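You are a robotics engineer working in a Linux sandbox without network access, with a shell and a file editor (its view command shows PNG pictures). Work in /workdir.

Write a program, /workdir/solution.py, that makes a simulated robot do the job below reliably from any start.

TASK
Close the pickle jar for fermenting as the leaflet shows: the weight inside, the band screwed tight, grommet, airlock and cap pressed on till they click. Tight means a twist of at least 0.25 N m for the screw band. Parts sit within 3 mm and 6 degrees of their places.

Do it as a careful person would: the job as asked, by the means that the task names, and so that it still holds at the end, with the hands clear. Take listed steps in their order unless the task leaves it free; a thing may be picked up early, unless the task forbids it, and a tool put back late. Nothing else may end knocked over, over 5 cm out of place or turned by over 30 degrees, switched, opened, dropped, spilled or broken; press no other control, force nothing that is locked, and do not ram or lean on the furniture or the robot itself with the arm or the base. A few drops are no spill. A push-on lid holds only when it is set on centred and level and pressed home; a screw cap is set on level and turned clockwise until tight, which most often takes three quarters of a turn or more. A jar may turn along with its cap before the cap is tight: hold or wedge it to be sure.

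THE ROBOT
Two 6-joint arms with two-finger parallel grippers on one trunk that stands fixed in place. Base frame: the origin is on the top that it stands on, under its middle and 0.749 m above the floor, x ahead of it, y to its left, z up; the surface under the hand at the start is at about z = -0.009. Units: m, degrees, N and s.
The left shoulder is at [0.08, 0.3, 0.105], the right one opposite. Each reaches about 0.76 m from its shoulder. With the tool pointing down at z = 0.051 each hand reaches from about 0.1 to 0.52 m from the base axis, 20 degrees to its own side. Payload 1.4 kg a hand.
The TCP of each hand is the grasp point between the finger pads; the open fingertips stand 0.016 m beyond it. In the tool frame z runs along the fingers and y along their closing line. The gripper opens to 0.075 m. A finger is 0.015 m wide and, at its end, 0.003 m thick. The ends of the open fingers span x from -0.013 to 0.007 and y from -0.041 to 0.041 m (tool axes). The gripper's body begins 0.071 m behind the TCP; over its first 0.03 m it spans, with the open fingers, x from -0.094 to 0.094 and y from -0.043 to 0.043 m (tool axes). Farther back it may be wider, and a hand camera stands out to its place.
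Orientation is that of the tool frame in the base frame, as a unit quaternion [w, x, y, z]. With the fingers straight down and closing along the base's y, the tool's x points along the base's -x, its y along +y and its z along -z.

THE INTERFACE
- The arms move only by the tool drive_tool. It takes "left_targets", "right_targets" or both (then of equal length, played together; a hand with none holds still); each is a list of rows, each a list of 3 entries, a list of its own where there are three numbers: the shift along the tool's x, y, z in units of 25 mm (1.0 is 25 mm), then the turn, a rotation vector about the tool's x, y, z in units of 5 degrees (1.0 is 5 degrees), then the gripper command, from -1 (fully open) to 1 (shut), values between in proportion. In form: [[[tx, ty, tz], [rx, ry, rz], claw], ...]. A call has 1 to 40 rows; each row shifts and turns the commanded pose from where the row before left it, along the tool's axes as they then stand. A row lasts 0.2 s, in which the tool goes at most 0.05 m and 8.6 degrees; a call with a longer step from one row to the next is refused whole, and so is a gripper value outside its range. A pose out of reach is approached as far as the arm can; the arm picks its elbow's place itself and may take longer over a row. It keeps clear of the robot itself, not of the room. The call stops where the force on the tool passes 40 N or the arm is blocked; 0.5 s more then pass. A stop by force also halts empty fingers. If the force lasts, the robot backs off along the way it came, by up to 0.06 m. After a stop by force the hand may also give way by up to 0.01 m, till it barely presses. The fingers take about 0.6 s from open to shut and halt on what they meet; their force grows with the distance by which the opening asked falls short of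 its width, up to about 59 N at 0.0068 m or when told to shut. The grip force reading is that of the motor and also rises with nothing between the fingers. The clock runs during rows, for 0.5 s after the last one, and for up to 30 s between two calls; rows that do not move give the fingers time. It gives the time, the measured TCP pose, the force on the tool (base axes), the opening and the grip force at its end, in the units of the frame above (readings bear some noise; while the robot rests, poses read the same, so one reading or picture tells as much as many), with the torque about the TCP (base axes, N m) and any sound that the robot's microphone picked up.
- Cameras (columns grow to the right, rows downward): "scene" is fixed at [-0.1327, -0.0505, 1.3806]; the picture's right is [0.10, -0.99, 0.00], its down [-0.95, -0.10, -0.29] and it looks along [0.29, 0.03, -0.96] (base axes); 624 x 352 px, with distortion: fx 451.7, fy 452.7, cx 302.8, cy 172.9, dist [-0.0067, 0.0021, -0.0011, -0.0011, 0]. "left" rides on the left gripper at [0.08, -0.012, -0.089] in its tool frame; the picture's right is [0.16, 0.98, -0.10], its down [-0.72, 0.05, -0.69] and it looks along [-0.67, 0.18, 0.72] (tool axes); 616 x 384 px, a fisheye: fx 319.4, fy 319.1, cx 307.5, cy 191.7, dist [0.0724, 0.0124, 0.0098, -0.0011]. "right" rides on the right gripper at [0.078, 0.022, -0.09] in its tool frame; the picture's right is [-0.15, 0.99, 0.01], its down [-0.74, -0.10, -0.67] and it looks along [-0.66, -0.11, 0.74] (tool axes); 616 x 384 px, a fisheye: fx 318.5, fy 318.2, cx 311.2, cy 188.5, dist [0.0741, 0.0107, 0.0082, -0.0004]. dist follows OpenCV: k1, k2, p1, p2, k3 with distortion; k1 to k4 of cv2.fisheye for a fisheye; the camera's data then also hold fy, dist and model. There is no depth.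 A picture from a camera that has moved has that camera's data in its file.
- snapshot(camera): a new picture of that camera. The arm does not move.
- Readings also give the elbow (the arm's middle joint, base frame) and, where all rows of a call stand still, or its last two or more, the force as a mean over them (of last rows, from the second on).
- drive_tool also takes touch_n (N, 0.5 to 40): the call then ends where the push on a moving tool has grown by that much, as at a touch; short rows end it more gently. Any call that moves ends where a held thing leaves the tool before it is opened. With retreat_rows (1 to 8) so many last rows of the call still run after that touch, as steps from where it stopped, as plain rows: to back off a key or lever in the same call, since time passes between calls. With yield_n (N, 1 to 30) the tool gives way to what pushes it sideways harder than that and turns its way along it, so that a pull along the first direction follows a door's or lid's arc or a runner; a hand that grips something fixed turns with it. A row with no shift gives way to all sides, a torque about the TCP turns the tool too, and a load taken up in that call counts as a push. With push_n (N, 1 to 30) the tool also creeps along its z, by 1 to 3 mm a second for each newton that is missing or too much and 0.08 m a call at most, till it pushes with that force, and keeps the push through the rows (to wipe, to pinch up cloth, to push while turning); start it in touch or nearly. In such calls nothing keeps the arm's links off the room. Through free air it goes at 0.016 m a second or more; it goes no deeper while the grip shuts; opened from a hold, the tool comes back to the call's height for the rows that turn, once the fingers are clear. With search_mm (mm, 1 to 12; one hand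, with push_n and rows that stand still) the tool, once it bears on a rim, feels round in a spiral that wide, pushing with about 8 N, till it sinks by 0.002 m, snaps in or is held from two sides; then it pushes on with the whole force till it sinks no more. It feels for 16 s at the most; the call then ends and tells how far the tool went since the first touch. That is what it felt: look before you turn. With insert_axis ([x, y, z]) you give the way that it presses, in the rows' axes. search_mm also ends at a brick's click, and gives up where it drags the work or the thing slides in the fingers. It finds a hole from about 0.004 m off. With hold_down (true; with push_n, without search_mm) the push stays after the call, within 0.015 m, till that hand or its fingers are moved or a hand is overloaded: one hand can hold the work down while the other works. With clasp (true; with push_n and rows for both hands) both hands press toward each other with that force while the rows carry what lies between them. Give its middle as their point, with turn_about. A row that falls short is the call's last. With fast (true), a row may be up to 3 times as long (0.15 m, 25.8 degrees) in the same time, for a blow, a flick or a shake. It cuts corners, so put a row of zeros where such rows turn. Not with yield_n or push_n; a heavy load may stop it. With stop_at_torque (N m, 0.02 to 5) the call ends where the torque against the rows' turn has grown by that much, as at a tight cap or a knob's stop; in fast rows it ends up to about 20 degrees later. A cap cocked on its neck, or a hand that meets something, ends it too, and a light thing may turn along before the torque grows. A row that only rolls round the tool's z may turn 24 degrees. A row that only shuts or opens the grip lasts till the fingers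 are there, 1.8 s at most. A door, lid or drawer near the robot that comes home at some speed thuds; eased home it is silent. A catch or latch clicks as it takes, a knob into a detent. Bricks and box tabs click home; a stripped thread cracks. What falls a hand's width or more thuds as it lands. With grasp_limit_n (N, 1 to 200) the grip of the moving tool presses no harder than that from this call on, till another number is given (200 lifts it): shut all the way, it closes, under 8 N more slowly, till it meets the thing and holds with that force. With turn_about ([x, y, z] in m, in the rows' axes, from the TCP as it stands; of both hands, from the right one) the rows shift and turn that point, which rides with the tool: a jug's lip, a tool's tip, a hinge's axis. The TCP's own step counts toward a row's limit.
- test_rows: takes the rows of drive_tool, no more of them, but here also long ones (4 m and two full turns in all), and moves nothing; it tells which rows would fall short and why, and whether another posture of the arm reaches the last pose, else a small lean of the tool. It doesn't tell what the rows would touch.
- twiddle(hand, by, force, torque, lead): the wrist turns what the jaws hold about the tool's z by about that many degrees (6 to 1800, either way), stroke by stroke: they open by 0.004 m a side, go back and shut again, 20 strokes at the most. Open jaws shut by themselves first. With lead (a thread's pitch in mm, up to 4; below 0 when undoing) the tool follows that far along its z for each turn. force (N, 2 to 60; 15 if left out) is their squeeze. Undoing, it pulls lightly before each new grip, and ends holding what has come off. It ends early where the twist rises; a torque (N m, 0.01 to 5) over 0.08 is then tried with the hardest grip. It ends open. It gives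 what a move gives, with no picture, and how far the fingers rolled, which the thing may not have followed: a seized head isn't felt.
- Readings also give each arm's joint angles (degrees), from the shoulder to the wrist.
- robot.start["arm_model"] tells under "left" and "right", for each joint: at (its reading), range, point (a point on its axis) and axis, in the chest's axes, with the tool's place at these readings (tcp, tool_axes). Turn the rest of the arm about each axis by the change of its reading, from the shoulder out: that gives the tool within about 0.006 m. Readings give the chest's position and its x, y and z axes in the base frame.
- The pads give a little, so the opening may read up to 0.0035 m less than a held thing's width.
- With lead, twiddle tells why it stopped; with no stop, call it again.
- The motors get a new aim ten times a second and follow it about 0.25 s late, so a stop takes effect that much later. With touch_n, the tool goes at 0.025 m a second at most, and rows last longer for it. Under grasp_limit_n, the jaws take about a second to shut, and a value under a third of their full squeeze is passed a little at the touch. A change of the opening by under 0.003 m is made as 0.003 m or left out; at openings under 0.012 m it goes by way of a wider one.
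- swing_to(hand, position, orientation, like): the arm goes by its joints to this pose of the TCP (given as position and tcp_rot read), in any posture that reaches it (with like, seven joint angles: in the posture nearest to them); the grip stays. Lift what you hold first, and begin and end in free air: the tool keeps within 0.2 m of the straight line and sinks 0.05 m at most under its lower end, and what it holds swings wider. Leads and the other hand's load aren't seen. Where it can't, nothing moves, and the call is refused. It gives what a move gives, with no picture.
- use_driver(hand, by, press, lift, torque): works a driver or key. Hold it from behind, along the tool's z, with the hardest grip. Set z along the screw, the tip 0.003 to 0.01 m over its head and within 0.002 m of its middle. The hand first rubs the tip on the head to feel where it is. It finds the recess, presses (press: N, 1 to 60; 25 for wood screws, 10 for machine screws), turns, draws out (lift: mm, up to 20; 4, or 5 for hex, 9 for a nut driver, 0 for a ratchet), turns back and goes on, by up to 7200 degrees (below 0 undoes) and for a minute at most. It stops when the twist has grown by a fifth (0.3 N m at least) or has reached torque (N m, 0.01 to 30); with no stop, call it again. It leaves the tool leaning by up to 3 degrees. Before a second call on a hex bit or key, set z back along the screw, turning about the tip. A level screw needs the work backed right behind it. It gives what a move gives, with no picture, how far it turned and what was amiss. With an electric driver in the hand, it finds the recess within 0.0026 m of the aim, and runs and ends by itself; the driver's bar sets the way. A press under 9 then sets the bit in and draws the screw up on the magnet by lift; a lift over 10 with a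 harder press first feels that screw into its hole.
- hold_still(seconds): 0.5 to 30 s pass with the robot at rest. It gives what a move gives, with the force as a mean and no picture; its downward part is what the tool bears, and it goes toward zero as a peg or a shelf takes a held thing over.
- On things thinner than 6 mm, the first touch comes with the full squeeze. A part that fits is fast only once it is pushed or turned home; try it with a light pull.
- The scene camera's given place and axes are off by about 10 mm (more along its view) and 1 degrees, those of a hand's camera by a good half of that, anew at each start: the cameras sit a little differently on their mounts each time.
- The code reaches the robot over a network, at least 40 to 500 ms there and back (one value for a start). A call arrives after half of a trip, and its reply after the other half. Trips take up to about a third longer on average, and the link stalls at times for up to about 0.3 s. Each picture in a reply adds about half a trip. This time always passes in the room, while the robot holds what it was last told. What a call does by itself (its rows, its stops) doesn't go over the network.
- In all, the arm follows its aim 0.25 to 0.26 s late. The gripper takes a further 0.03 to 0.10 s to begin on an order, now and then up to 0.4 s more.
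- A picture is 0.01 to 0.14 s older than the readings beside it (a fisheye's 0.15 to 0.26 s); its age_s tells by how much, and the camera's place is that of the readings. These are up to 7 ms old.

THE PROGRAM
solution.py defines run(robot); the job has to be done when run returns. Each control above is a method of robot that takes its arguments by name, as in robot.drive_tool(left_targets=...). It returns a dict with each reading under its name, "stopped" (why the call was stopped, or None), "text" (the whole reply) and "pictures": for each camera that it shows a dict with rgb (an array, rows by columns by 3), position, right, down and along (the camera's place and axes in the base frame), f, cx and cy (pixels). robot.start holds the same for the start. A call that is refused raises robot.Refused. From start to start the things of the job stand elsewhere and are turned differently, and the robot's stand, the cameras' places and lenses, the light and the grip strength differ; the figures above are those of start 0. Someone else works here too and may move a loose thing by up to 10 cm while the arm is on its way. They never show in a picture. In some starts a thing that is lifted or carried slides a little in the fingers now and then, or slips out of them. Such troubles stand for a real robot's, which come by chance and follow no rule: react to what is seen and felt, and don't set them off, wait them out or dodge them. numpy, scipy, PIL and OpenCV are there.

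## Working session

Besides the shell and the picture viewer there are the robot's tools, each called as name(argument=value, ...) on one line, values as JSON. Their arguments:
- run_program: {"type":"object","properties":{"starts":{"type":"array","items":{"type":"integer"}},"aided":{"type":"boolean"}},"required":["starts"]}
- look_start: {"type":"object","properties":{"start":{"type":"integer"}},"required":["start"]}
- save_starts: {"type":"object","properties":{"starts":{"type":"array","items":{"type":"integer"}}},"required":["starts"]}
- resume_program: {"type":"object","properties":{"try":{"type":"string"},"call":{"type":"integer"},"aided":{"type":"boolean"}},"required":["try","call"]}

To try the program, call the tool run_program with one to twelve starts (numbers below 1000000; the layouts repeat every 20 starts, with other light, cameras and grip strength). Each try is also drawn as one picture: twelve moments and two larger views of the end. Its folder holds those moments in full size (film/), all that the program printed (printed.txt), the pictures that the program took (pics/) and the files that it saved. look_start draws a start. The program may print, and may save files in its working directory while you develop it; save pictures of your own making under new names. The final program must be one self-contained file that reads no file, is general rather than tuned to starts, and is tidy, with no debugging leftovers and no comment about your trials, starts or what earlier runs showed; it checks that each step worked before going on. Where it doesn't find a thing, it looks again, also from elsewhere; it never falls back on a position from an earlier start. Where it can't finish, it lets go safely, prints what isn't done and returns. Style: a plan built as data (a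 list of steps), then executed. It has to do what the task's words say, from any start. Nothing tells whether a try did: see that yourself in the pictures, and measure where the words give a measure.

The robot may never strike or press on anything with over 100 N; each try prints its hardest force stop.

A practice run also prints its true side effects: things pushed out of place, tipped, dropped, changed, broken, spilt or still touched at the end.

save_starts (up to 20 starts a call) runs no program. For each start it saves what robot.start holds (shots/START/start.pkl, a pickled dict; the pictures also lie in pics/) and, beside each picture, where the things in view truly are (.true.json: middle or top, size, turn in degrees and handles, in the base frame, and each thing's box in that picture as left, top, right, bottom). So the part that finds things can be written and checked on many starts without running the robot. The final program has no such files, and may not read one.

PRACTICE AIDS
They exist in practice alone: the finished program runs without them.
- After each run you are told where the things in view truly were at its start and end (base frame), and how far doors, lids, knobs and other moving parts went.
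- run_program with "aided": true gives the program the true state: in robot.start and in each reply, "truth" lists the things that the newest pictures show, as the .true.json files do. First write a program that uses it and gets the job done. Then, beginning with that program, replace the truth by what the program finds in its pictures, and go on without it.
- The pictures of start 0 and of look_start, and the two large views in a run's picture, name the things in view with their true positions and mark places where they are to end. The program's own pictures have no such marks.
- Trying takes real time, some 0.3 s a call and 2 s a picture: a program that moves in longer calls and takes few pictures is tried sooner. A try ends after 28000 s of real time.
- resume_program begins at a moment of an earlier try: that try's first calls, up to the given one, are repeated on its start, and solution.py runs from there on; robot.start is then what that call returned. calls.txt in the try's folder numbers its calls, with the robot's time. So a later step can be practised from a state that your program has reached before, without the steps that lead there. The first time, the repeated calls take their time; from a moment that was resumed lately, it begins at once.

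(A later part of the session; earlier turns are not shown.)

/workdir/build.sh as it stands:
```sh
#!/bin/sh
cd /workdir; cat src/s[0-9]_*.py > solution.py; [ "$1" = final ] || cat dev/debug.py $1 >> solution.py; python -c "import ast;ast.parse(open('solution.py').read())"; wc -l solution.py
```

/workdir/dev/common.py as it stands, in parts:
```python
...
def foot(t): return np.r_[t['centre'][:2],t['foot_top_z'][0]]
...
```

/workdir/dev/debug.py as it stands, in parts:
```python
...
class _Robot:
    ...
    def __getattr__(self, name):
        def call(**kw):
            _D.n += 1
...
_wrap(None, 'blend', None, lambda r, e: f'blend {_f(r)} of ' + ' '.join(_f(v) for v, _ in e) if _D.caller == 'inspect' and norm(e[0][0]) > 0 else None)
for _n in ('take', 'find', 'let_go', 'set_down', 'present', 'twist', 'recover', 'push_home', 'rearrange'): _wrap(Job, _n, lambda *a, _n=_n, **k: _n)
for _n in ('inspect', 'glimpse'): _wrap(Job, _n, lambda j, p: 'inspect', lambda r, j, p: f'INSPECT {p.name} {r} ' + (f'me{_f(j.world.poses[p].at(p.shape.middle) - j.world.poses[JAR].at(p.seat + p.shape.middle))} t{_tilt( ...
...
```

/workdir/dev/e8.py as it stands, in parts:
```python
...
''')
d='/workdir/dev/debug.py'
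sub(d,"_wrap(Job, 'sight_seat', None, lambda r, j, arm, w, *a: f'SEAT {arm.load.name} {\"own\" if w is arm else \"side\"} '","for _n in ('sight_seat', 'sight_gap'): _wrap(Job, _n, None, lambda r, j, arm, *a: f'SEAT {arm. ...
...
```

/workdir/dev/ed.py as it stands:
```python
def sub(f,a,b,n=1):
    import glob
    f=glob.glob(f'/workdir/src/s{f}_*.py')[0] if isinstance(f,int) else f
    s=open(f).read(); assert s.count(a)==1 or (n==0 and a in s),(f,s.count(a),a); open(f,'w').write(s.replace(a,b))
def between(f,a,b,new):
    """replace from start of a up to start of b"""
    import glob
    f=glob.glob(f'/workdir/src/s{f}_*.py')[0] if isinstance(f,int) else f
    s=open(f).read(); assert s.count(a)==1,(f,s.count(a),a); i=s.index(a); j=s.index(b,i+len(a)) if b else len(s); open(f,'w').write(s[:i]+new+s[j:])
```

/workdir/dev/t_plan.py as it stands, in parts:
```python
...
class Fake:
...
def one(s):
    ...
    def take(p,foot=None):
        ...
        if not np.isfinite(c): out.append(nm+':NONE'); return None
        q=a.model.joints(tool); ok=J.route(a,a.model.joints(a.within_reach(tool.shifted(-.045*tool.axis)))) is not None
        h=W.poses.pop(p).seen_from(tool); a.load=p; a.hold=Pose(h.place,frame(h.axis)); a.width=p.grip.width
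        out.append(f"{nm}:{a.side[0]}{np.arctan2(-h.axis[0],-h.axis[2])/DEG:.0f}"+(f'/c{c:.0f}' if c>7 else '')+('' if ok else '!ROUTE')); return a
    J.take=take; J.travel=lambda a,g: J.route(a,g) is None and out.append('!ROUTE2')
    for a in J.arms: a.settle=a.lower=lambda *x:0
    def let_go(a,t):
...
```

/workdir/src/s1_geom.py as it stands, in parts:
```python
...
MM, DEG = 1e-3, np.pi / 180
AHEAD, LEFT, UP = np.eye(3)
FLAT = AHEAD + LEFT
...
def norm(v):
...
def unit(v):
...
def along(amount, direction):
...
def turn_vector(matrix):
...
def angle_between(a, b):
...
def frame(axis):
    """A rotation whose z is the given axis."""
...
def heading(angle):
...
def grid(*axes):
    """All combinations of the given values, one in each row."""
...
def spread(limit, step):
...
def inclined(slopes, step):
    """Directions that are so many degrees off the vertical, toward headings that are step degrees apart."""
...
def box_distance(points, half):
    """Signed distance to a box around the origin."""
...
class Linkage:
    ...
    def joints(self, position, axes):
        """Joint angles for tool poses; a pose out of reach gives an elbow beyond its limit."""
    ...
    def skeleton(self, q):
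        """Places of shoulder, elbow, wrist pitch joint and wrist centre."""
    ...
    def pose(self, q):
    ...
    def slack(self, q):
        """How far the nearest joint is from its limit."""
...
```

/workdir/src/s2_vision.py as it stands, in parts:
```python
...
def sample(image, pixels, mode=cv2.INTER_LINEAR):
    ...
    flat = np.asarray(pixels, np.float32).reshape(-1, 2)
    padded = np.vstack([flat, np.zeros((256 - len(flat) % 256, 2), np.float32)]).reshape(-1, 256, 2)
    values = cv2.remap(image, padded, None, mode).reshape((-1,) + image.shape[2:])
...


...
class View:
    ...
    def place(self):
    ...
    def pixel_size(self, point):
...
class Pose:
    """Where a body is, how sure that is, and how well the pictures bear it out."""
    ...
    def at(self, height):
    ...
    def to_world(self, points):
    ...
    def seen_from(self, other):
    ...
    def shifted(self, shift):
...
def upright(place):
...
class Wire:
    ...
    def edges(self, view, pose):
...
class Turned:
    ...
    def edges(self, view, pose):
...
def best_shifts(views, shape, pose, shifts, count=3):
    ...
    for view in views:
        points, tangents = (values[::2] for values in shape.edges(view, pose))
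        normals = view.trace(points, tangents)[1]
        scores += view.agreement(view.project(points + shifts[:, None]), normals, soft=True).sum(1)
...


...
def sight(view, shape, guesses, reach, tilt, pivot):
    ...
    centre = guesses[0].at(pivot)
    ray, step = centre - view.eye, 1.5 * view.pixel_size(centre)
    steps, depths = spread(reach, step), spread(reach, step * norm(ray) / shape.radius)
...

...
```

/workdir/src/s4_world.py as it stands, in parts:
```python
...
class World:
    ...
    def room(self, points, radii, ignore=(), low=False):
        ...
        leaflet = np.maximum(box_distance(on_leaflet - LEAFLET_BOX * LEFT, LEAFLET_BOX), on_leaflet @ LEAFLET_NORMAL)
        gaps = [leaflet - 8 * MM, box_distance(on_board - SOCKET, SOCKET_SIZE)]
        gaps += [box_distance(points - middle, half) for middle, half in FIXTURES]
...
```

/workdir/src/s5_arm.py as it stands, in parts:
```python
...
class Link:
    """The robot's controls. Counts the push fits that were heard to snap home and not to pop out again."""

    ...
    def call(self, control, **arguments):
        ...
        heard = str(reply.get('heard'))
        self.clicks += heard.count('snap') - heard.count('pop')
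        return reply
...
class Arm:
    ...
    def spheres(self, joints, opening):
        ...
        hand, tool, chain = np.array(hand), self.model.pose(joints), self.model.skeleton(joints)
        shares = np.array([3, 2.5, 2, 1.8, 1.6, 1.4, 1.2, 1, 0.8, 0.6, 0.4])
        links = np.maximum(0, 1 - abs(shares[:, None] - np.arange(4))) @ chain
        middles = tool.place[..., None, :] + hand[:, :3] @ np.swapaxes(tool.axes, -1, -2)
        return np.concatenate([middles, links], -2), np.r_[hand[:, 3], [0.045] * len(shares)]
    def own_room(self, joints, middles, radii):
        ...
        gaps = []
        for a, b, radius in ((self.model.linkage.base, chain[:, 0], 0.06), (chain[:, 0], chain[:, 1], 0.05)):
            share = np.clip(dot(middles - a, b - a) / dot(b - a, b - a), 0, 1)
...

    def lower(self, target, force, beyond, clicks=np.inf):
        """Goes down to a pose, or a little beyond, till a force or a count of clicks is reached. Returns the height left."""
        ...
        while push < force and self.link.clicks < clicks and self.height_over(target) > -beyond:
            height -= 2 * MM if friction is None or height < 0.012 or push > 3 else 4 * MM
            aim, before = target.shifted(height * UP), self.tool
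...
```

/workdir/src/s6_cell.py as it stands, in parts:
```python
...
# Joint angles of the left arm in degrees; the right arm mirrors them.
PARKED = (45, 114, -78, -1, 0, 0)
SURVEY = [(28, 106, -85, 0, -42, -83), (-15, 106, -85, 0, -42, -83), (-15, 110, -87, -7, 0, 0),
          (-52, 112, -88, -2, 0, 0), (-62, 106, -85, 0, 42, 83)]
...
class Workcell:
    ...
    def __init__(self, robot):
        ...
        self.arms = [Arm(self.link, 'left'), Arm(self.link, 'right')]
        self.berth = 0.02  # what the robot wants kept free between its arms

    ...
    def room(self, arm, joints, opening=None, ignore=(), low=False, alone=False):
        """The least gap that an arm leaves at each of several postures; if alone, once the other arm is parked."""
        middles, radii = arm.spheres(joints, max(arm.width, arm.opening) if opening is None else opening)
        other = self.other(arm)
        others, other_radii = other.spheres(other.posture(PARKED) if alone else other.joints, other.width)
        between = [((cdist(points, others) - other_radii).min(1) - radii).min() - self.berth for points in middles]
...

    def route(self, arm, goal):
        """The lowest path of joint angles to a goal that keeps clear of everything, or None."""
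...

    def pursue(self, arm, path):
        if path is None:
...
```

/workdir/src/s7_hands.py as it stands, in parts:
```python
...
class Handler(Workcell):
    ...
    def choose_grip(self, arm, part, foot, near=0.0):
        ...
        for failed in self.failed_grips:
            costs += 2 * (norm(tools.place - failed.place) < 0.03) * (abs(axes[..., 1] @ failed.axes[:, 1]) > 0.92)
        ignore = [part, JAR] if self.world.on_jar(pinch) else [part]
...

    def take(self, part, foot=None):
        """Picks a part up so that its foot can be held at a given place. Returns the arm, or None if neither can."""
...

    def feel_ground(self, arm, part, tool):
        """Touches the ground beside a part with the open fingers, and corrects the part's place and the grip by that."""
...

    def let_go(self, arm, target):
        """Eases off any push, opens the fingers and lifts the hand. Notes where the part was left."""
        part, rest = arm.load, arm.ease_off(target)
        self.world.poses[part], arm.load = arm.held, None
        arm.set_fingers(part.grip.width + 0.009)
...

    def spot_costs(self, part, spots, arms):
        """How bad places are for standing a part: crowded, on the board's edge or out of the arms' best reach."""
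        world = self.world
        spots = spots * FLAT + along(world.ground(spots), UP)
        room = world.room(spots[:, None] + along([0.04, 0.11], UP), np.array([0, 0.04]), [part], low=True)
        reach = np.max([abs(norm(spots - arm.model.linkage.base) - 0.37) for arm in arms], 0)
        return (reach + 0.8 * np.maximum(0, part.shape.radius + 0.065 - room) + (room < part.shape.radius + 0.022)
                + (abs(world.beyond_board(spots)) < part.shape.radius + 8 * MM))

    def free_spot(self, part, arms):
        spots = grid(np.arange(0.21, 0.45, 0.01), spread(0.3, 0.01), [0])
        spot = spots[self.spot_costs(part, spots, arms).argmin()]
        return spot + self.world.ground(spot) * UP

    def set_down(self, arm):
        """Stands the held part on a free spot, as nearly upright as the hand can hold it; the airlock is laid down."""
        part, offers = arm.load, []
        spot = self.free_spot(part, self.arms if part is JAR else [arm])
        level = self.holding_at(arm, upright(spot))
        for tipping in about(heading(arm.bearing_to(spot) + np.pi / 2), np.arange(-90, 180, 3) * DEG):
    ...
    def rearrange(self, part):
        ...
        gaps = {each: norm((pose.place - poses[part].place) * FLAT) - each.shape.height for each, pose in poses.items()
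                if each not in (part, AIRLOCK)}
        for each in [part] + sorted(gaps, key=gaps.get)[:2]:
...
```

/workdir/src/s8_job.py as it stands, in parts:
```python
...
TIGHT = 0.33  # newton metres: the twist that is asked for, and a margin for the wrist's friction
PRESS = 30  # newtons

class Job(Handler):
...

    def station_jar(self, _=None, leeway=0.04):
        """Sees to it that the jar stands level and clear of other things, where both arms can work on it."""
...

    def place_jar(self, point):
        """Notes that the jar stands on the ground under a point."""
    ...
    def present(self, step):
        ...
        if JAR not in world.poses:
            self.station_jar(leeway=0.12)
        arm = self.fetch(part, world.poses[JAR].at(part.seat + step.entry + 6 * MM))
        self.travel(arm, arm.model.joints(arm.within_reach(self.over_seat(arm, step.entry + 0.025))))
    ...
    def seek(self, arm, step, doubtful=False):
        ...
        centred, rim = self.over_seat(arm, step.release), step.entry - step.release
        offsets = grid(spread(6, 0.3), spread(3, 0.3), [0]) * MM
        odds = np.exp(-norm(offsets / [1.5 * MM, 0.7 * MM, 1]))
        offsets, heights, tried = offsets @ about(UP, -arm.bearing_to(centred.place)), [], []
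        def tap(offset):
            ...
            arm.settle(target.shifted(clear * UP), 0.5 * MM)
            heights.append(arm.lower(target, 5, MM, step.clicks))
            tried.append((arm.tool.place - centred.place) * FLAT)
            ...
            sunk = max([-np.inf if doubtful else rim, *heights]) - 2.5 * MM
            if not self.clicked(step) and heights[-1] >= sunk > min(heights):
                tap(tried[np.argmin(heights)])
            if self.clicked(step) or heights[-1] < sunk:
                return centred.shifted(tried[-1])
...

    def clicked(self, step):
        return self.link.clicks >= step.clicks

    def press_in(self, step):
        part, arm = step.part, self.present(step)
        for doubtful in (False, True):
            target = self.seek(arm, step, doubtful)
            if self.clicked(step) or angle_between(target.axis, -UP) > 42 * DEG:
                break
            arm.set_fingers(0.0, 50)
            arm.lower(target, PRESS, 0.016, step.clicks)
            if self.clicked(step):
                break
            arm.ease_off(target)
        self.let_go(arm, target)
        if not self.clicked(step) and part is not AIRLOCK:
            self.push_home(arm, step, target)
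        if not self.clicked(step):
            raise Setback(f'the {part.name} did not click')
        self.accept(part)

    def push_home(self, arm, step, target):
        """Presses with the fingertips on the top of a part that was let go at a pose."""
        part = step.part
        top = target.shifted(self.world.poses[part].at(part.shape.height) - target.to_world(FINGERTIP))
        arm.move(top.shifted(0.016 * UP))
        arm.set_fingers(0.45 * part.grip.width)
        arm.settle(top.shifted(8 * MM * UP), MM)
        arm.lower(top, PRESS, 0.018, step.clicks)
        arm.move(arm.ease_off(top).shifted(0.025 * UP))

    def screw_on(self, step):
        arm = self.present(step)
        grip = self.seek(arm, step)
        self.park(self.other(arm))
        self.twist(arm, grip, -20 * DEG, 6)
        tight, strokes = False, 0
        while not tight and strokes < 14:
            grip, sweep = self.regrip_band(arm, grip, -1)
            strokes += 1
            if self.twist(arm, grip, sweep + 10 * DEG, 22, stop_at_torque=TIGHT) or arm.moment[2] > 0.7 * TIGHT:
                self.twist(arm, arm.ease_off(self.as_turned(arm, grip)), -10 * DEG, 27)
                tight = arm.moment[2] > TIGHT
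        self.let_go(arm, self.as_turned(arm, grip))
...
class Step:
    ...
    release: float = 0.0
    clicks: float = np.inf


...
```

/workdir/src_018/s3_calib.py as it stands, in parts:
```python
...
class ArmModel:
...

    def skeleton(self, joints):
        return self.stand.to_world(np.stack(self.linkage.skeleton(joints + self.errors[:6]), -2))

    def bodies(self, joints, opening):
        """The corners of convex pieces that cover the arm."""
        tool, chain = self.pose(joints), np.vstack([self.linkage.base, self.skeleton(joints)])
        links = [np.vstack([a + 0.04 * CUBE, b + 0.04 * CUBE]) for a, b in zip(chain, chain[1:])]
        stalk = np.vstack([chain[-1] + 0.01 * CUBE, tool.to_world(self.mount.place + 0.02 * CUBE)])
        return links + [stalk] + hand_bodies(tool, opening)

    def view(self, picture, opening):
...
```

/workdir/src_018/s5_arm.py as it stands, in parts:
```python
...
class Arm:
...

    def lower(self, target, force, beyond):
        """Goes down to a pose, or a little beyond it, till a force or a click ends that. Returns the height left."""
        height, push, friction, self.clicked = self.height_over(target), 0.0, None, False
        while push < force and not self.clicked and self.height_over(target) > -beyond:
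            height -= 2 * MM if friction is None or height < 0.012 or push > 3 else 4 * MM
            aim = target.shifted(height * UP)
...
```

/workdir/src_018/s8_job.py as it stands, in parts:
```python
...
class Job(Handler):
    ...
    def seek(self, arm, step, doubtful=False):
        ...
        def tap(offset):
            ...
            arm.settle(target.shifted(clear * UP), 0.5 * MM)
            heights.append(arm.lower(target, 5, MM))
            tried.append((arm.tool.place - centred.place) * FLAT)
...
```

```bash
cd /workdir/dev; cat > e.py <<'EOF'
from ed import *
# vision: bounded search size
sub(2,"""        points, tangents = (values[::2] for values in shape.edges(view, pose))
""","""        points, tangents = (values[::2 + len(values) // 300] for values in shape.edges(view, pose))
""")
sub(2,"ray, step = centre - view.eye, 1.5 * view.pixel_size(centre)","ray, step = centre - view.eye, max(1.5 * view.pixel_size(centre), reach / 15)")
sub(2,"np.zeros((256 - len(flat) % 256, 2), np.float32)]).reshape(-1, 256, 2)","np.zeros((1024 - len(flat) % 1024, 2), np.float32)]).reshape(-1, 1024, 2)")
# arm model
between(3,"    def skeleton(self, joints):","        links = [np.vstack",'''    def skeleton(self, joints):
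        """Places of foot, shoulder, elbow, the bend of the forearm, wrist pitch joint and wrist centre."""
        shoulder, elbow, *wrist = self.linkage.skeleton(joints + self.errors[:6])
        bend = elbow + 0.055 * np.cross(unit(wrist[0] - elbow), heading(joints[..., 0] + np.pi / 2))
        return self.stand.to_world(np.stack([self.linkage.base + 0 * elbow, shoulder, elbow, bend, *wrist], -2))

    def bodies(self, joints, opening):
        """The corners of convex pieces that cover the arm."""
        tool, chain = self.pose(joints), self.skeleton(joints)
''')
sub(5,"""        shares = np.array([3, 2.5, 2, 1.8, 1.6, 1.4, 1.2, 1, 0.8, 0.6, 0.4])
        links = np.maximum(0, 1 - abs(shares[:, None] - np.arange(4))) @ chain
""","""        shares = np.r_[0.5, np.linspace(1, 2, 7), np.linspace(3, 4, 6), 4.5, 5]
        links = np.maximum(0, 1 - abs(shares[:, None] - np.arange(6))) @ chain
""")
sub(5,"((self.model.linkage.base, chain[:, 0], 0.06), (chain[:, 0], chain[:, 1], 0.05))","((chain[:, 0], chain[:, 1], 0.06), (chain[:, 1], chain[:, 2], 0.05))")
# world
sub(4,"gaps = [leaflet - 8 * MM, box_distance(on_board - SOCKET, SOCKET_SIZE)]","""neighbours = np.maximum(WORK_AREA[1, 1] - abs(points[..., 1]), points[..., 2] - LEAFLET_BOX[2])
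        wall = 2 * LEAFLET_BOX[1] - on_leaflet[..., 1]
        gaps = [leaflet - 8 * MM, neighbours, wall - 0.015, box_distance(on_board - SOCKET, SOCKET_SIZE)]""")
# cell
sub(6,"PARKED = (45, 114, -78, -1, 0, 0)\n","PARKED, ASIDE = (45, 114, -78, -1, 0, 0), (95, 80, -30, -3, 0, 0)\n")
sub(6,"self.berth = 0.02 ","self.berth = 0.025 ")
sub(6,"if alone, once the other arm is parked.","if alone, once the other arm is aside.")
sub(6,"other.posture(PARKED) if alone","other.posture(ASIDE) if alone")
between(6,"    def route(self, arm, goal):","    def pursue",'''    def way_out(self, arm, joints):
        """Postures that lead up from a given one, each as far from everything as a short step can get."""
        postures, steps = [joints], 0.015 * inclined((0, 25, 50), 45)
        while len(postures) < 12 and self.room(arm, postures[-1][None]) < 0.03:
            tool = arm.model.pose(postures[-1])
            options = np.array([arm.model.joints(arm.within_reach(tool.shifted(step))) for step in steps])
            postures.append(options[np.argmax(self.room(arm, options) - (arm.model.linkage.slack(options) < 0))])
        return postures

    def routes(self, arm, goal):
        """Yields paths of joint angles to a goal, the low and plain ones first."""
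        for exits in (lambda joints: [joints], lambda joints: self.way_out(arm, joints)):
            leaving, arriving = exits(arm.joints), exits(goal)[::-1]
            ends = leaving[-1], arriving[0]
            lowest = min(arm.model.pose(joints).place[2] for joints in ends)
            for height, reach in [(-1, 1), *product(np.arange(lowest + 0.02, 0.39, 0.025), (1, 0.26, 0.2))]:
                raised = [arm.raised(joints, height, 1) for joints in ends]
                drawn_in = [arm.raised(joints, height, reach) for joints in ends]
                yield arm.path([*leaving, raised[0], *drawn_in, raised[1], *arriving])

    def route(self, arm, goal):
        """The first path to a goal that keeps well clear of everything, or else the clearest one, or None."""
        ends = np.array([arm.joints, goal])
        if not self.world:
            return arm.path(ends)
        end_rooms, end_places = self.room(arm, ends) - MM, arm.model.pose(ends).place * FLAT
        best, best_lack = None, np.inf
        for path in self.routes(arm, goal):
            room, gone = self.room(arm, path), cdist(arm.model.pose(path).place * FLAT, end_places)
            lack = (np.minimum(0.015, (end_rooms + 0.3 * gone).min(1)) - room).max()
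            if lack < 0:
                return path
            if lack < best_lack and room.min() > min(3 * MM, end_rooms.min() - 2 * MM):
                best, best_lack = path, lack
        return best

    def travel(self, arm, goal):
        """Moves an arm to a posture, after the other one if that is in the way."""
        if self.world and self.room(arm, goal[None]) < min(0.012, self.room(arm, goal[None], alone=True)):
            self.make_way(arm, goal)
        path = self.route(arm, goal)
        if path is None:
            self.make_way(arm, goal)
            path = self.route(arm, goal)
        self.pursue(arm, path)

    def make_way(self, arm, goal):
        """Parks the other arm, or leans it right aside if an arm has to work near its shoulder."""
        other, ends = self.other(arm), arm.model.pose(np.array([arm.joints, goal])).place
        self.park(other, ASIDE if norm((ends - other.model.linkage.base) * FLAT).min() < 0.3 else PARKED)

    def park(self, arm, posture=PARKED):
        if min(abs(arm.posture(each) - arm.joints).max() for each in (posture, ASIDE)) > 5 * DEG:
            self.pursue(arm, self.route(arm, arm.posture(posture)))

''')
# hands
between(7,"    def take(self, part, foot=None):","    def feel_ground",'''    def grasp(self, part, foot=None):
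        """Grips a part so that its foot can be held at a given place. Returns the arm, or None if neither can."""
        world, grip = self.world, part.grip
        offers = {arm: self.choose_grip(arm, part, foot) for arm in self.arms}
        arm = min(offers, key=lambda each: offers[each][0])
        cost, tool = offers[arm]
        for _ in range(3):
            if cost > (100 if foot is None else 16):
                return None
            self.make_way(arm, arm.model.joints(tool))
            arm.opening = grip.opening
            self.failed_grips.append(tool)
            self.travel(arm, arm.model.joints(arm.within_reach(tool.shifted(-0.045 * tool.axis))))
            self.failed_grips.pop()
            level = self.examine(arm, part)
            planned, (cost, tool) = tool, self.choose_grip(arm, part, foot, near=2)
            if np.isfinite(cost) and norm(turn_vector(tool.seen_from(planned).axes)) < 20 * DEG:
                break
        else:
            raise Setback(f'the pictures do not agree on how the {part.name} lies')
        self.failed_grips.append(tool)
        arm.settle(tool.shifted(-0.008 * tool.axis), 1.5 * MM)
        if level and grip.tip < 0.01:
            tool = self.feel_ground(arm, part, tool)
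        arm.settle(tool, MM, pace=4 * MM)
        hold = world.poses[part].seen_from(arm.tool)
        hold = Pose(hold.place, frame(hold.axis))
        arm.set_fingers(0.0, grip.force)
        if not 0.5 * grip.width < arm.width < grip.width + 0.01:
            raise Setback(f'the fingers did not close on the {part.name}')
        del world.poses[part]
        self.failed_grips.pop()
        arm.load, arm.hold = part, hold.shifted((arm.sign * grip.offset - hold.at(grip.tip)[1]) * LEFT)
        return arm

    def take(self, part, foot=None):
        """The same, and lifts the part."""
        arm = self.grasp(part, foot)
        if arm:
            tool = arm.tool
            self.failed_grips.append(tool)
            arm.move(tool.shifted(0.014 * UP), pace=5 * MM)
            arm.move(tool.shifted(0.03 * UP))
            self.failed_grips.pop()
            self.check_hold(arm, self.look(arm), lengthwise=0.5 * MM, across=3 * MM)
        return arm

''')
sub(7,"costs += 2 * (norm(tools.place - failed.place)","costs += 3 * (norm(tools.place - failed.place)")
between(7,"    def let_go(self","        self.world.poses[part], arm.load",'''    def let_go(self, arm, target, pushing=False):
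        """Opens the fingers, unless pushing only after easing off, and lifts the hand. Notes where the part was left."""
        part, rest = arm.load, target.shifted(arm.height_over(target) * UP) if pushing else arm.ease_off(target)
''')
between(7,"    def spot_costs(self","        level = self.holding_at",'''    def spot_costs(self, part, spots, arms):
        """How bad places are for standing a part: crowded, on the board's edge, near the mast or out of best reach."""
        world = self.world
        spots = spots * FLAT + along(world.ground(spots), UP)
        room = world.room(spots[..., None, :] + along([0.04, 0.11], UP), np.array([0, 0.04]), [part], low=True)
        reach = np.max([abs(norm(spots - arm.model.linkage.base) - 0.37) for arm in arms], 0)
        return (reach + 0.8 * np.maximum(0, part.shape.radius + 0.065 - room) + (room < part.shape.radius + 0.022)
                + (abs(world.beyond_board(spots)) < part.shape.radius + 8 * MM) + np.maximum(0, 0.25 - spots[..., 0]))

    def free_spots(self, part, arms, count):
        chart = Chart(0.01, np.array([[0.21, -0.3], [0.45, 0.31]]))
        return [spot + self.world.ground(spot) * UP
                for spot, _ in chart.peaks(-self.spot_costs(part, chart.points, arms), count, 0.035)]

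    def set_down(self, arm, spot=None):
        """Stands the held part on a free spot, as nearly upright as the hand can hold it; the airlock is laid down."""
        part, offers = arm.load, []
        spot = self.free_spots(part, [arm], 1)[0] if spot is None else spot
''')
sub(7,"                if each not in (part, AIRLOCK)}","                if each not in (part, AIRLOCK, JAR)}")
# job
between(8,"    def station_jar(self","    def place_jar",'''    def station_cost(self, spot):
        """How awkward the rest of the job is if the jar stands at a spot."""
        poses = self.world.poses
        jar, poses[JAR] = poses[JAR], upright(spot)
        grips = [min(12, *(self.choose_grip(arm, step.part, spot + step.clearance * UP)[0] for arm in self.arms))
                 for step in PLAN if step.part in poses and step.part is not JAR]
        poses[JAR] = jar
        return sum(grips) + 40 * self.spot_costs(JAR, spot, self.arms)

    def station_jar(self, _=None, leeway=1.6):
        """Sees to it that the jar stands level and clear of other things, where both arms can work on it."""
        if JAR not in self.world.poses:
            self.find(JAR)
        jar = self.world.poses[JAR]
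        spots = self.free_spots(JAR, self.arms, 6)
        here, *there = (self.station_cost(spot) for spot in [jar.place] + spots)
        if here > min(there) + leeway or angle_between(jar.axis, UP) > 5 * DEG:
            spot = spots[np.argmin(there)]
            arm = self.fetch(JAR, spot + 0.03 * UP)
            self.set_down(arm, spot)
            if not self.examine(arm, JAR):
                raise Setback('the jar does not stand level')
        self.place_jar(self.world.poses[JAR].at(JAR.shape.middle))

''')
sub(8,"self.station_jar(leeway=0.12)","self.station_jar(leeway=8)")
sub(8,"world.poses[JAR].at(part.seat + step.entry + 6 * MM))","world.poses[JAR].at(step.clearance))")
sub(8,"    clicks: float = np.inf\n",'''    clicks: int = 0

    @property
    def clearance(self):
        """How high over the jar's foot the hand must be able to hold the part's foot."""
        return self.part.seat + self.entry + 6 * MM
''')
# clicks
between(5,'    """The robot\'s controls.',"    def call(",'''    """The robot's controls. Counts how often push fits were heard to snap home, and to pop out again."""

    def __init__(self, robot):
        self.robot, self.snaps, self.pops = robot, 0, 0

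''')
sub(5,"self.clicks += heard.count('snap') - heard.count('pop')","self.snaps += heard.count('snap')\n        self.pops += heard.count('pop')")
between(5,"    def lower(self","            height -= 2",'''    def lower(self, target, force, beyond):
        """Goes down to a pose, or a little beyond it, till a force or a click ends that. Returns the height left."""
        height, push, friction, snaps = self.height_over(target), 0.0, None, self.link.snaps
        while push < force and self.link.snaps == snaps and self.height_over(target) > -beyond:
''')
sub(8,"heights.append(arm.lower(target, 5, MM, step.clicks))","heights.append(arm.lower(target, 5, MM))")
sub(8,"        offsets = grid(spread(6, 0.3), spread(3, 0.3), [0]) * MM\n","        offsets, snaps = grid(spread(6, 0.3), spread(3, 0.3), [0]) * MM, self.link.snaps\n")
sub(8,"if not self.clicked(step) and heights[-1] >= sunk","if self.link.snaps == snaps and heights[-1] >= sunk")
sub(8,"if self.clicked(step) or heights[-1] < sunk","if self.link.snaps > snaps or heights[-1] < sunk")
between(8,"    def clicked(self","    def screw_on",'''    def press_in(self, step):
        """Presses a part on till it clicks, and again while that has shaken one of the push fits loose."""
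        if step.part not in self.world.fitted:
            self.snap_on(step)
        for _ in range(3):
            if self.link.snaps - self.link.pops < step.clicks:
                self.press_again(step.part)
        if self.link.snaps - self.link.pops < step.clicks:
            raise Setback('a push fit has come loose')

    def snap_on(self, step):
        part, arm = step.part, self.present(step)
        snaps = self.link.snaps
        for doubtful in (False, True):
            target = self.seek(arm, step, doubtful)
            if self.link.snaps > snaps or angle_between(target.axis, -UP) > 42 * DEG:
                break
            arm.set_fingers(0.0, FIRM_GRIP)
            if self.link.snaps == snaps:
                arm.lower(target, PRESS, 0.016)
            if self.link.snaps > snaps:
                break
            arm.ease_off(target)
        self.let_go(arm, target, pushing=part is not GROMMET)
        if self.link.snaps == snaps and part is not AIRLOCK:
            self.push_home(arm, part, target)
        if self.link.snaps == snaps:
            raise Setback(f'the {part.name} did not click')
        self.accept(part)

    def push_home(self, arm, part, target):
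        """Presses with the fingertips on the top of a part that was let go at a pose."""
        top = target.shifted(self.world.poses[part].at(part.shape.height) - target.to_world(FINGERTIP))
        arm.move(top.shifted(0.016 * UP))
        arm.set_fingers(0.45 * part.grip.width)
        arm.settle(top.shifted(8 * MM * UP), MM)
        arm.lower(top, PRESS, 0.018)
        arm.move(arm.ease_off(top).shifted(0.025 * UP))

    def press_again(self, part):
        """Grips the topmost part where it sits, and presses it down with all that is under it."""
        world = self.world
        world.fitted.remove(part)
        world.poses[part] = upright(world.poses[JAR].at(part.seat))
        try:
            arm = self.grasp(part, world.poses[part].place)
            if arm:
                target = arm.tool
                arm.set_fingers(0.0, FIRM_GRIP)
                arm.lower(target, PRESS, 0.016)
                self.let_go(arm, target, pushing=part is not GROMMET)
        finally:
            self.accept(part)

''')
sub(8,"PRESS = 30  # newtons","PRESS, FIRM_GRIP = 30, 50  # newtons")
D='/workdir/dev/debug.py'
sub(D,"'push_home', 'rearrange')","'push_home', 'rearrange', 'press_again')")
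EOF
python e.py; cd ..; ./build.sh; cd dev; sed -i 's/    J.take=take;/    J.take=take; J.berth=float(os.environ.get("B",J.berth));/; s/        q=a.model.joints(tool); ok=/        o=J.other(a); J.park=lambda x,p=PARKED: setattr(x,"reading",Pose(*x.model.linkage.pose(x.posture(p)))); J.park(a); J.make_way(a,a.model.joints(tool))\n        q=a.model.joints(tool); ok=/' t_plan.py; python t_plan.py
```

```text
2053 solution.py
0 [30 16] we:NONE we:NONE ba:NONE fl:NONE SETBACK there is no way to grip the glass weight 21s
1 [31 10] ja:NONE ja:NONE li:NONE ri:NONE SETBACK there is no way to grip the jar 24s
2 [35  4] ja:NONE ja:NONE fl:NONE ba:NONE SETBACK there is no way to grip the jar 18s
3 [20 13] ja:NONE ja:NONE ba:NONE gr:NONE SETBACK there is no way to grip the jar 26s
4 [15  6] ja:NONE ja:NONE gr:NONE fl:NONE SETBACK there is no way to grip the jar 23s
5 [34  7] ja:NONE ja:NONE fl:NONE ri:NONE SETBACK there is no way to grip the jar 23s
6 [41  5] ja:NONE ja:NONE gr:NONE li:NONE SETBACK there is no way to grip the jar 21s
7 [41 19] ja:NONE ja:NONE gr:NONE ba:NONE SETBACK there is no way to grip the jar 23s
8 [ 30 -18] ja:NONE ja:NONE fl:NONE ca:NONE SETBACK there is no way to grip the jar 22s
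9 [18 18] ja:NONE ja:NONE ba:NONE li:NONE SETBACK there is no way to grip the jar 22s
10 [22  4] we:NONE we:NONE li:NONE ri:NONE SETBACK there is no way to grip the glass weight 26s
11 [ 23 -18] ja:NONE ja:NONE gr:NONE ca:NONE SETBACK there is no way to grip the jar 24s
12 [30 -9] ja:NONE ja:NONE fl:NONE we:NONE SETBACK there is no way to grip the jar 22s
13 [28 16] we:NONE we:NONE fl:NONE li:NONE SETBACK there is no way to grip the glass weight 22s
14 [28  7] ja:NONE ja:NONE ba:NONE li:NONE SETBACK there is no way to grip the jar 28s
15 [ 27 -15] ja:NONE ja:NONE gr:NONE fl:NONE SETBACK there is no way to grip the jar 23s
16 [40  4] ja:NONE ja:NONE fl:NONE li:NONE SETBACK there is no way to grip the jar 20s
17 [28 -4] we:NONE we:NONE fl:NONE gr:NONE SETBACK there is no way to grip the glass weight 23s
18 [44 13] ja:NONE ja:NONE fl:NONE li:NONE SETBACK there is no way to grip the jar 21s
19 [20 -5] ja:NONE ja:NONE fl:NONE ca:NONE SETBACK there is no way to grip the jar 23s
```

```bash
cd /workdir && ls && wc -l src/* && cat src/s5_arm.py
```

```text
build.sh
dev
pics
runs
shots
solution.py
src
src_016
src_018
start0
v
  168 src/s1_geom.py
  354 src/s2_vision.py
  194 src/s3_calib.py
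  248 src/s4_world.py
  226 src/s5_arm.py
  169 src/s6_cell.py
  213 src/s7_hands.py
  370 src/s8_job.py
 1942 total


# ---------------------------------------------------------------- moving an arm

class Setback(Exception):
    """An attempt went wrong in a way that another attempt may put right."""


class Link:
    """The robot's controls. Counts how often push fits were heard to snap home, and to pop out again."""

    def __init__(self, robot):
        self.robot, self.snaps, self.pops = robot, 0, 0

    def call(self, control, **arguments):
        try:
            reply = getattr(self.robot, control)(**arguments)
        except self.robot.Refused as refusal:
            raise Setback(f'{control} was refused: {refusal}') from refusal
        heard = str(reply.get('heard'))
        self.snaps += heard.count('snap')
        self.pops += heard.count('pop')
        return reply

    def picture(self, camera):
        return self.call('snapshot', camera=camera)['pictures'][camera]


def stepped(a, b, count):
    return [a + (b - a) * (i + 1) / count for i in range(count)]


class Arm:
    """One arm. The poses that it is given are true ones; its model turns them into commands."""
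    WRIST_GIVE = np.array([0, 0, 0, 0.1, 0.1, 0])  # radians for each newton metre

    def __init__(self, link, side):
        self.link, self.side, self.sign = link, side, 1 if side == 'left' else -1
        start = link.robot.start
        self.note(start)
        linkage = Linkage(start['arm_model'][side], np.array(start['chest position']))
        self.model = ArmModel(linkage, self.reading, View(start['pictures'][side]), self.width)
        self.aim, self.trim, self.adrift, self.opening = self.reading, np.zeros(6), True, FULL_OPENING
        self.load = self.hold = self.dropped = None

    def note(self, reply):
        axes = Rotation.from_quat(np.roll(reply[f'{self.side}_tcp_rot'], -1)).as_matrix()
        self.reading = Pose(np.array(reply[f'{self.side}_position']), axes)
        self.force = np.array(reply.get(f'{self.side}_mean force', reply[f'{self.side}_force']))
        self.moment = np.array(reply[f'{self.side}_moment'])
        self.width = reply[f'{self.side}_gripper_width']

    @property
    def joints(self):
        return self.model.linkage.joints(self.reading.place, self.reading.axes)

    @property
    def tool(self):
        return self.model.true(self.reading)

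    @property
    def held(self):
        """Where the part in the hand is."""
        return self.tool.carrying(self.hold)

    def slack(self, pose):
        return self.model.linkage.slack(self.model.joints(pose))

    def height_over(self, target):
        return (self.tool.place - target.place)[2]

    def bearing_to(self, point):
        return bearing(point - self.model.linkage.base)

    def look(self):
        return self.model.view(self.link.picture(self.side), self.width)

    def spheres(self, joints, opening):
        """Middles and radii of spheres that cover the hand, its load and the arm, in that order."""
        hand = [(*point, 0.029) for point in grid([-0.072, -0.040, -0.005], spread(0.072, 0.036), [-0.09])]
        hand += [(*self.model.mount.place, 0.026), (0.03, 0, -0.13, 0.02), (-0.044, 0, -0.125, 0.04)]
        for near, far in zip(FINGER_SECTIONS, FINGER_SECTIONS[1:]):
            for front, _, _, back in stepped(far, near, 4):
                radius = back[1] / 2
                hand += [(x, side * (opening / 2 + radius), front[2] - 1.5 * MM, radius)
                         for side in (1, -1) for x in np.linspace(front[0] + radius, back[0] - radius, 3)]
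        if self.load:
            hull = self.load.shape.hull
            hand += [(*point, 0) for point in self.hold.to_world(np.vstack([hull, hull[::2] * [0.5, 0.5, 1]]))]
        hand, tool, chain = np.array(hand), self.model.pose(joints), self.model.skeleton(joints)
        shares = np.r_[0.5, np.linspace(1, 2, 7), np.linspace(3, 4, 6), 4.5, 5]
        links = np.maximum(0, 1 - abs(shares[:, None] - np.arange(6))) @ chain
        middles = tool.place[..., None, :] + hand[:, :3] @ np.swapaxes(tool.axes, -1, -2)
        return np.concatenate([middles, links], -2), np.r_[hand[:, 3], [0.045] * len(shares)]

    def own_room(self, joints, middles, radii):
        """The least gap between the hand's spheres and the arm's own base and upper arm."""
        middles, radii = middles[:, radii < 0.045], radii[radii < 0.045]
        chain = self.model.skeleton(joints)[:, :, None]
        gaps = []
        for a, b, radius in ((chain[:, 0], chain[:, 1], 0.06), (chain[:, 1], chain[:, 2], 0.05)):
            share = np.clip(dot(middles - a, b - a) / dot(b - a, b - a), 0, 1)
            gaps.append(norm(middles - a - along(share, b - a)) - radius - radii)
        return np.min(gaps, (0, 2))

    def within_reach(self, pose):
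        """A pose, pitched up about the foot of the load as far as the arm needs in order to reach it."""
        centre = pose.to_world(self.hold.place) if self.load else pose.place
        pitched = pose.turned(about(heading(self.model.joints(pose)[0] - np.pi / 2), np.arange(60) * DEG), centre)
        return pitched[np.argmax(self.slack(pitched) > DEG)]

    def posture(self, degrees):
        return np.radians(degrees) * [self.sign, 1, 1, 1, self.sign, self.sign]

    def raised(self, joints, height, reach):
        """A posture like the given one, with the tool at least that high and at most that far out."""
        tool = self.model.pose(joints)
        out = (tool.place - self.model.linkage.base) * FLAT
        shift = max(0, height - tool.place[2]) * UP - max(0, norm(out) - reach) * heading(joints[0])
        tool = self.within_reach(tool.shifted(shift))
        return self.model.joints(tool) if shift.any() and self.slack(tool) > 0 else joints

    def path(self, postures):
        """Joint angles, one set for each row, that lead through the postures."""
        rows = []
        for a, b in zip(postures, postures[1:]):
            places, axes = self.model.linkage.pose(np.array([a] + stepped(a, b, 10)))
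            turns = norm(turn_vector(np.swapaxes(axes[:-1], 1, 2) @ axes[1:]))
            count = 10 * max(norm(np.diff(places, axis=0)).max() / 0.025, turns.max() / (7 * DEG))
            rows += stepped(a, b, int(count + 0.99))
        return np.array(rows or postures[-1:])

    def drive(self, aims, **options):
        """Commands a series of poses as they are read. Returns why it stopped early, if it did."""
        claw = 1 - 2 * min(self.opening / FULL_OPENING, 1)
        for first in range(0, len(aims), 40):
            chunk = aims[first:first + 40]
            steps = [after.seen_from(before) for before, after in zip([self.aim] + chunk, chunk)]
            rows = [[(step.place / 0.025).tolist(), (turn_vector(step.axes) / (5 * DEG)).tolist(), claw]
                    for step in steps]
            reply = self.link.call('drive_tool', **{f'{self.side}_targets': rows}, **options)
            self.note(reply)
            self.aim = chunk[-1]
            stop = reply['stopped'] or next((key for key in reply if 'out of reach' in key), '')
            if stop:
                self.aim, self.trim, self.adrift = self.reading, np.zeros(6), True
            if self.load and ('left the tool' in stop or self.width < 0.4 * self.load.grip.width):
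                self.dropped, self.load = self.load, None
                raise Setback(f'the {self.dropped.name} slipped out of the fingers')
            if stop:
                return stop
        return None

    def command(self, target, push=0.0):
        """The aim for a true pose, allowing for how the wrist gives under a downward push."""
        joints = self.model.joints(target)
        levers = (self.model.pose(joints + 1e-4 * np.eye(6)).place - self.model.pose(joints).place)[:, 2] / 1e-4
        joints = np.clip(joints + self.trim - push * levers * self.WRIST_GIVE, *self.model.linkage.limits.T)
        return Pose(*self.model.linkage.pose(joints))

    def line_to(self, aim, pace):
        step = aim.seen_from(self.aim)
        whole = np.r_[step.place, turn_vector(step.axes)]
        count = 1 + int(max(norm(whole[:3]) / pace, norm(whole[3:]) / (5 * DEG)))
        return [self.aim.carrying(Pose(way[:3], turn(way[3:]))) for way in stepped(0, whole, count)]

    def move(self, target, pace=0.012, push=0.0, **options):
        """Goes straight to a pose, by at most pace in each row."""
        target = self.within_reach(target)
        if self.slack(target) < -2 * DEG:
            raise Setback('a pose is out of reach')
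        aims = self.line_to(self.command(target, push), pace)
        return self.drive(aims + aims[-1:] * 2, **options)

    def settle(self, target, tolerance=0.6 * MM, pace=0.012):
        """Goes to a pose in free air and takes out what the soft joints fall short by."""
        target = self.within_reach(target)
        for _ in range(4):
            stop = self.move(target, pace)
            miss = self.tool.seen_from(target)
            if stop or norm(miss.place) > (0.003 if norm(self.force) > 13 else 0.018):
                raise Setback('the hand met something on its way')
            if norm(miss.place) < tolerance and norm(turn_vector(miss.axes)) < 1.5 * DEG:
                return
            self.trim += 0.8 * (self.model.joints(target) - self.joints)

    def lower(self, target, force, beyond):
        """Goes down to a pose, or a little beyond it, till a force or a click ends that. Returns the height left."""
        height, push, friction, snaps = self.height_over(target), 0.0, None, self.link.snaps
        while push < force and self.link.snaps == snaps and self.height_over(target) > -beyond:
            height -= 2 * MM if friction is None or height < 0.012 or push > 3 else 4 * MM
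            aim, before = target.shifted(height * UP), self.tool
            if self.move(aim, push=push) or height < -0.05:
                break
            friction = min(self.force[2], 4.0) if friction is None else friction
            push = max(0.0, self.force[2] - friction)
            if push < 3 and self.height_over(before) < -0.7 * MM:
                centred = self.tool.shifted((aim.place - self.tool.place) * FLAT)
                self.trim += 0.6 * (self.model.joints(centred) - self.joints)
        return self.height_over(target)

    def ease_off(self, target):
        """Rises over a pose till the hand barely pushes down, and returns where it then is."""
        for _ in range(5):
            if self.force[2] < 7:
                break
            self.move(target.shifted((self.height_over(target) - MM) * UP))
        return target.shifted(self.height_over(target) * UP)

    def follow(self, path):
        """Goes along a path of joint angles through free air. If it is stopped, it backs off and returns why."""
        if self.adrift:
            self.aim, self.adrift = self.reading, False
            quaternion = np.roll(Rotation.from_matrix(self.aim.axes).as_quat(), 1)
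            with suppress(Setback):
                self.link.call('swing_to', hand=self.side, position=self.aim.place.tolist(), orientation=quaternion.tolist())
        self.trim = np.zeros(6)
        aims = Pose(*self.model.linkage.pose(path))
        stop = self.drive(self.line_to(aims[0], 0.04) + [aims[i] for i in [*range(1, len(path)), -1, -1]])
        if stop:
            self.drive(self.line_to(aims[max(0, norm(path - self.joints).argmin() - 3)], 0.012))
        return stop

    def set_fingers(self, opening, force=None):
        self.opening = opening
        self.drive([self.aim] * 2, **({'grasp_limit_n': force} if force else {}))
```

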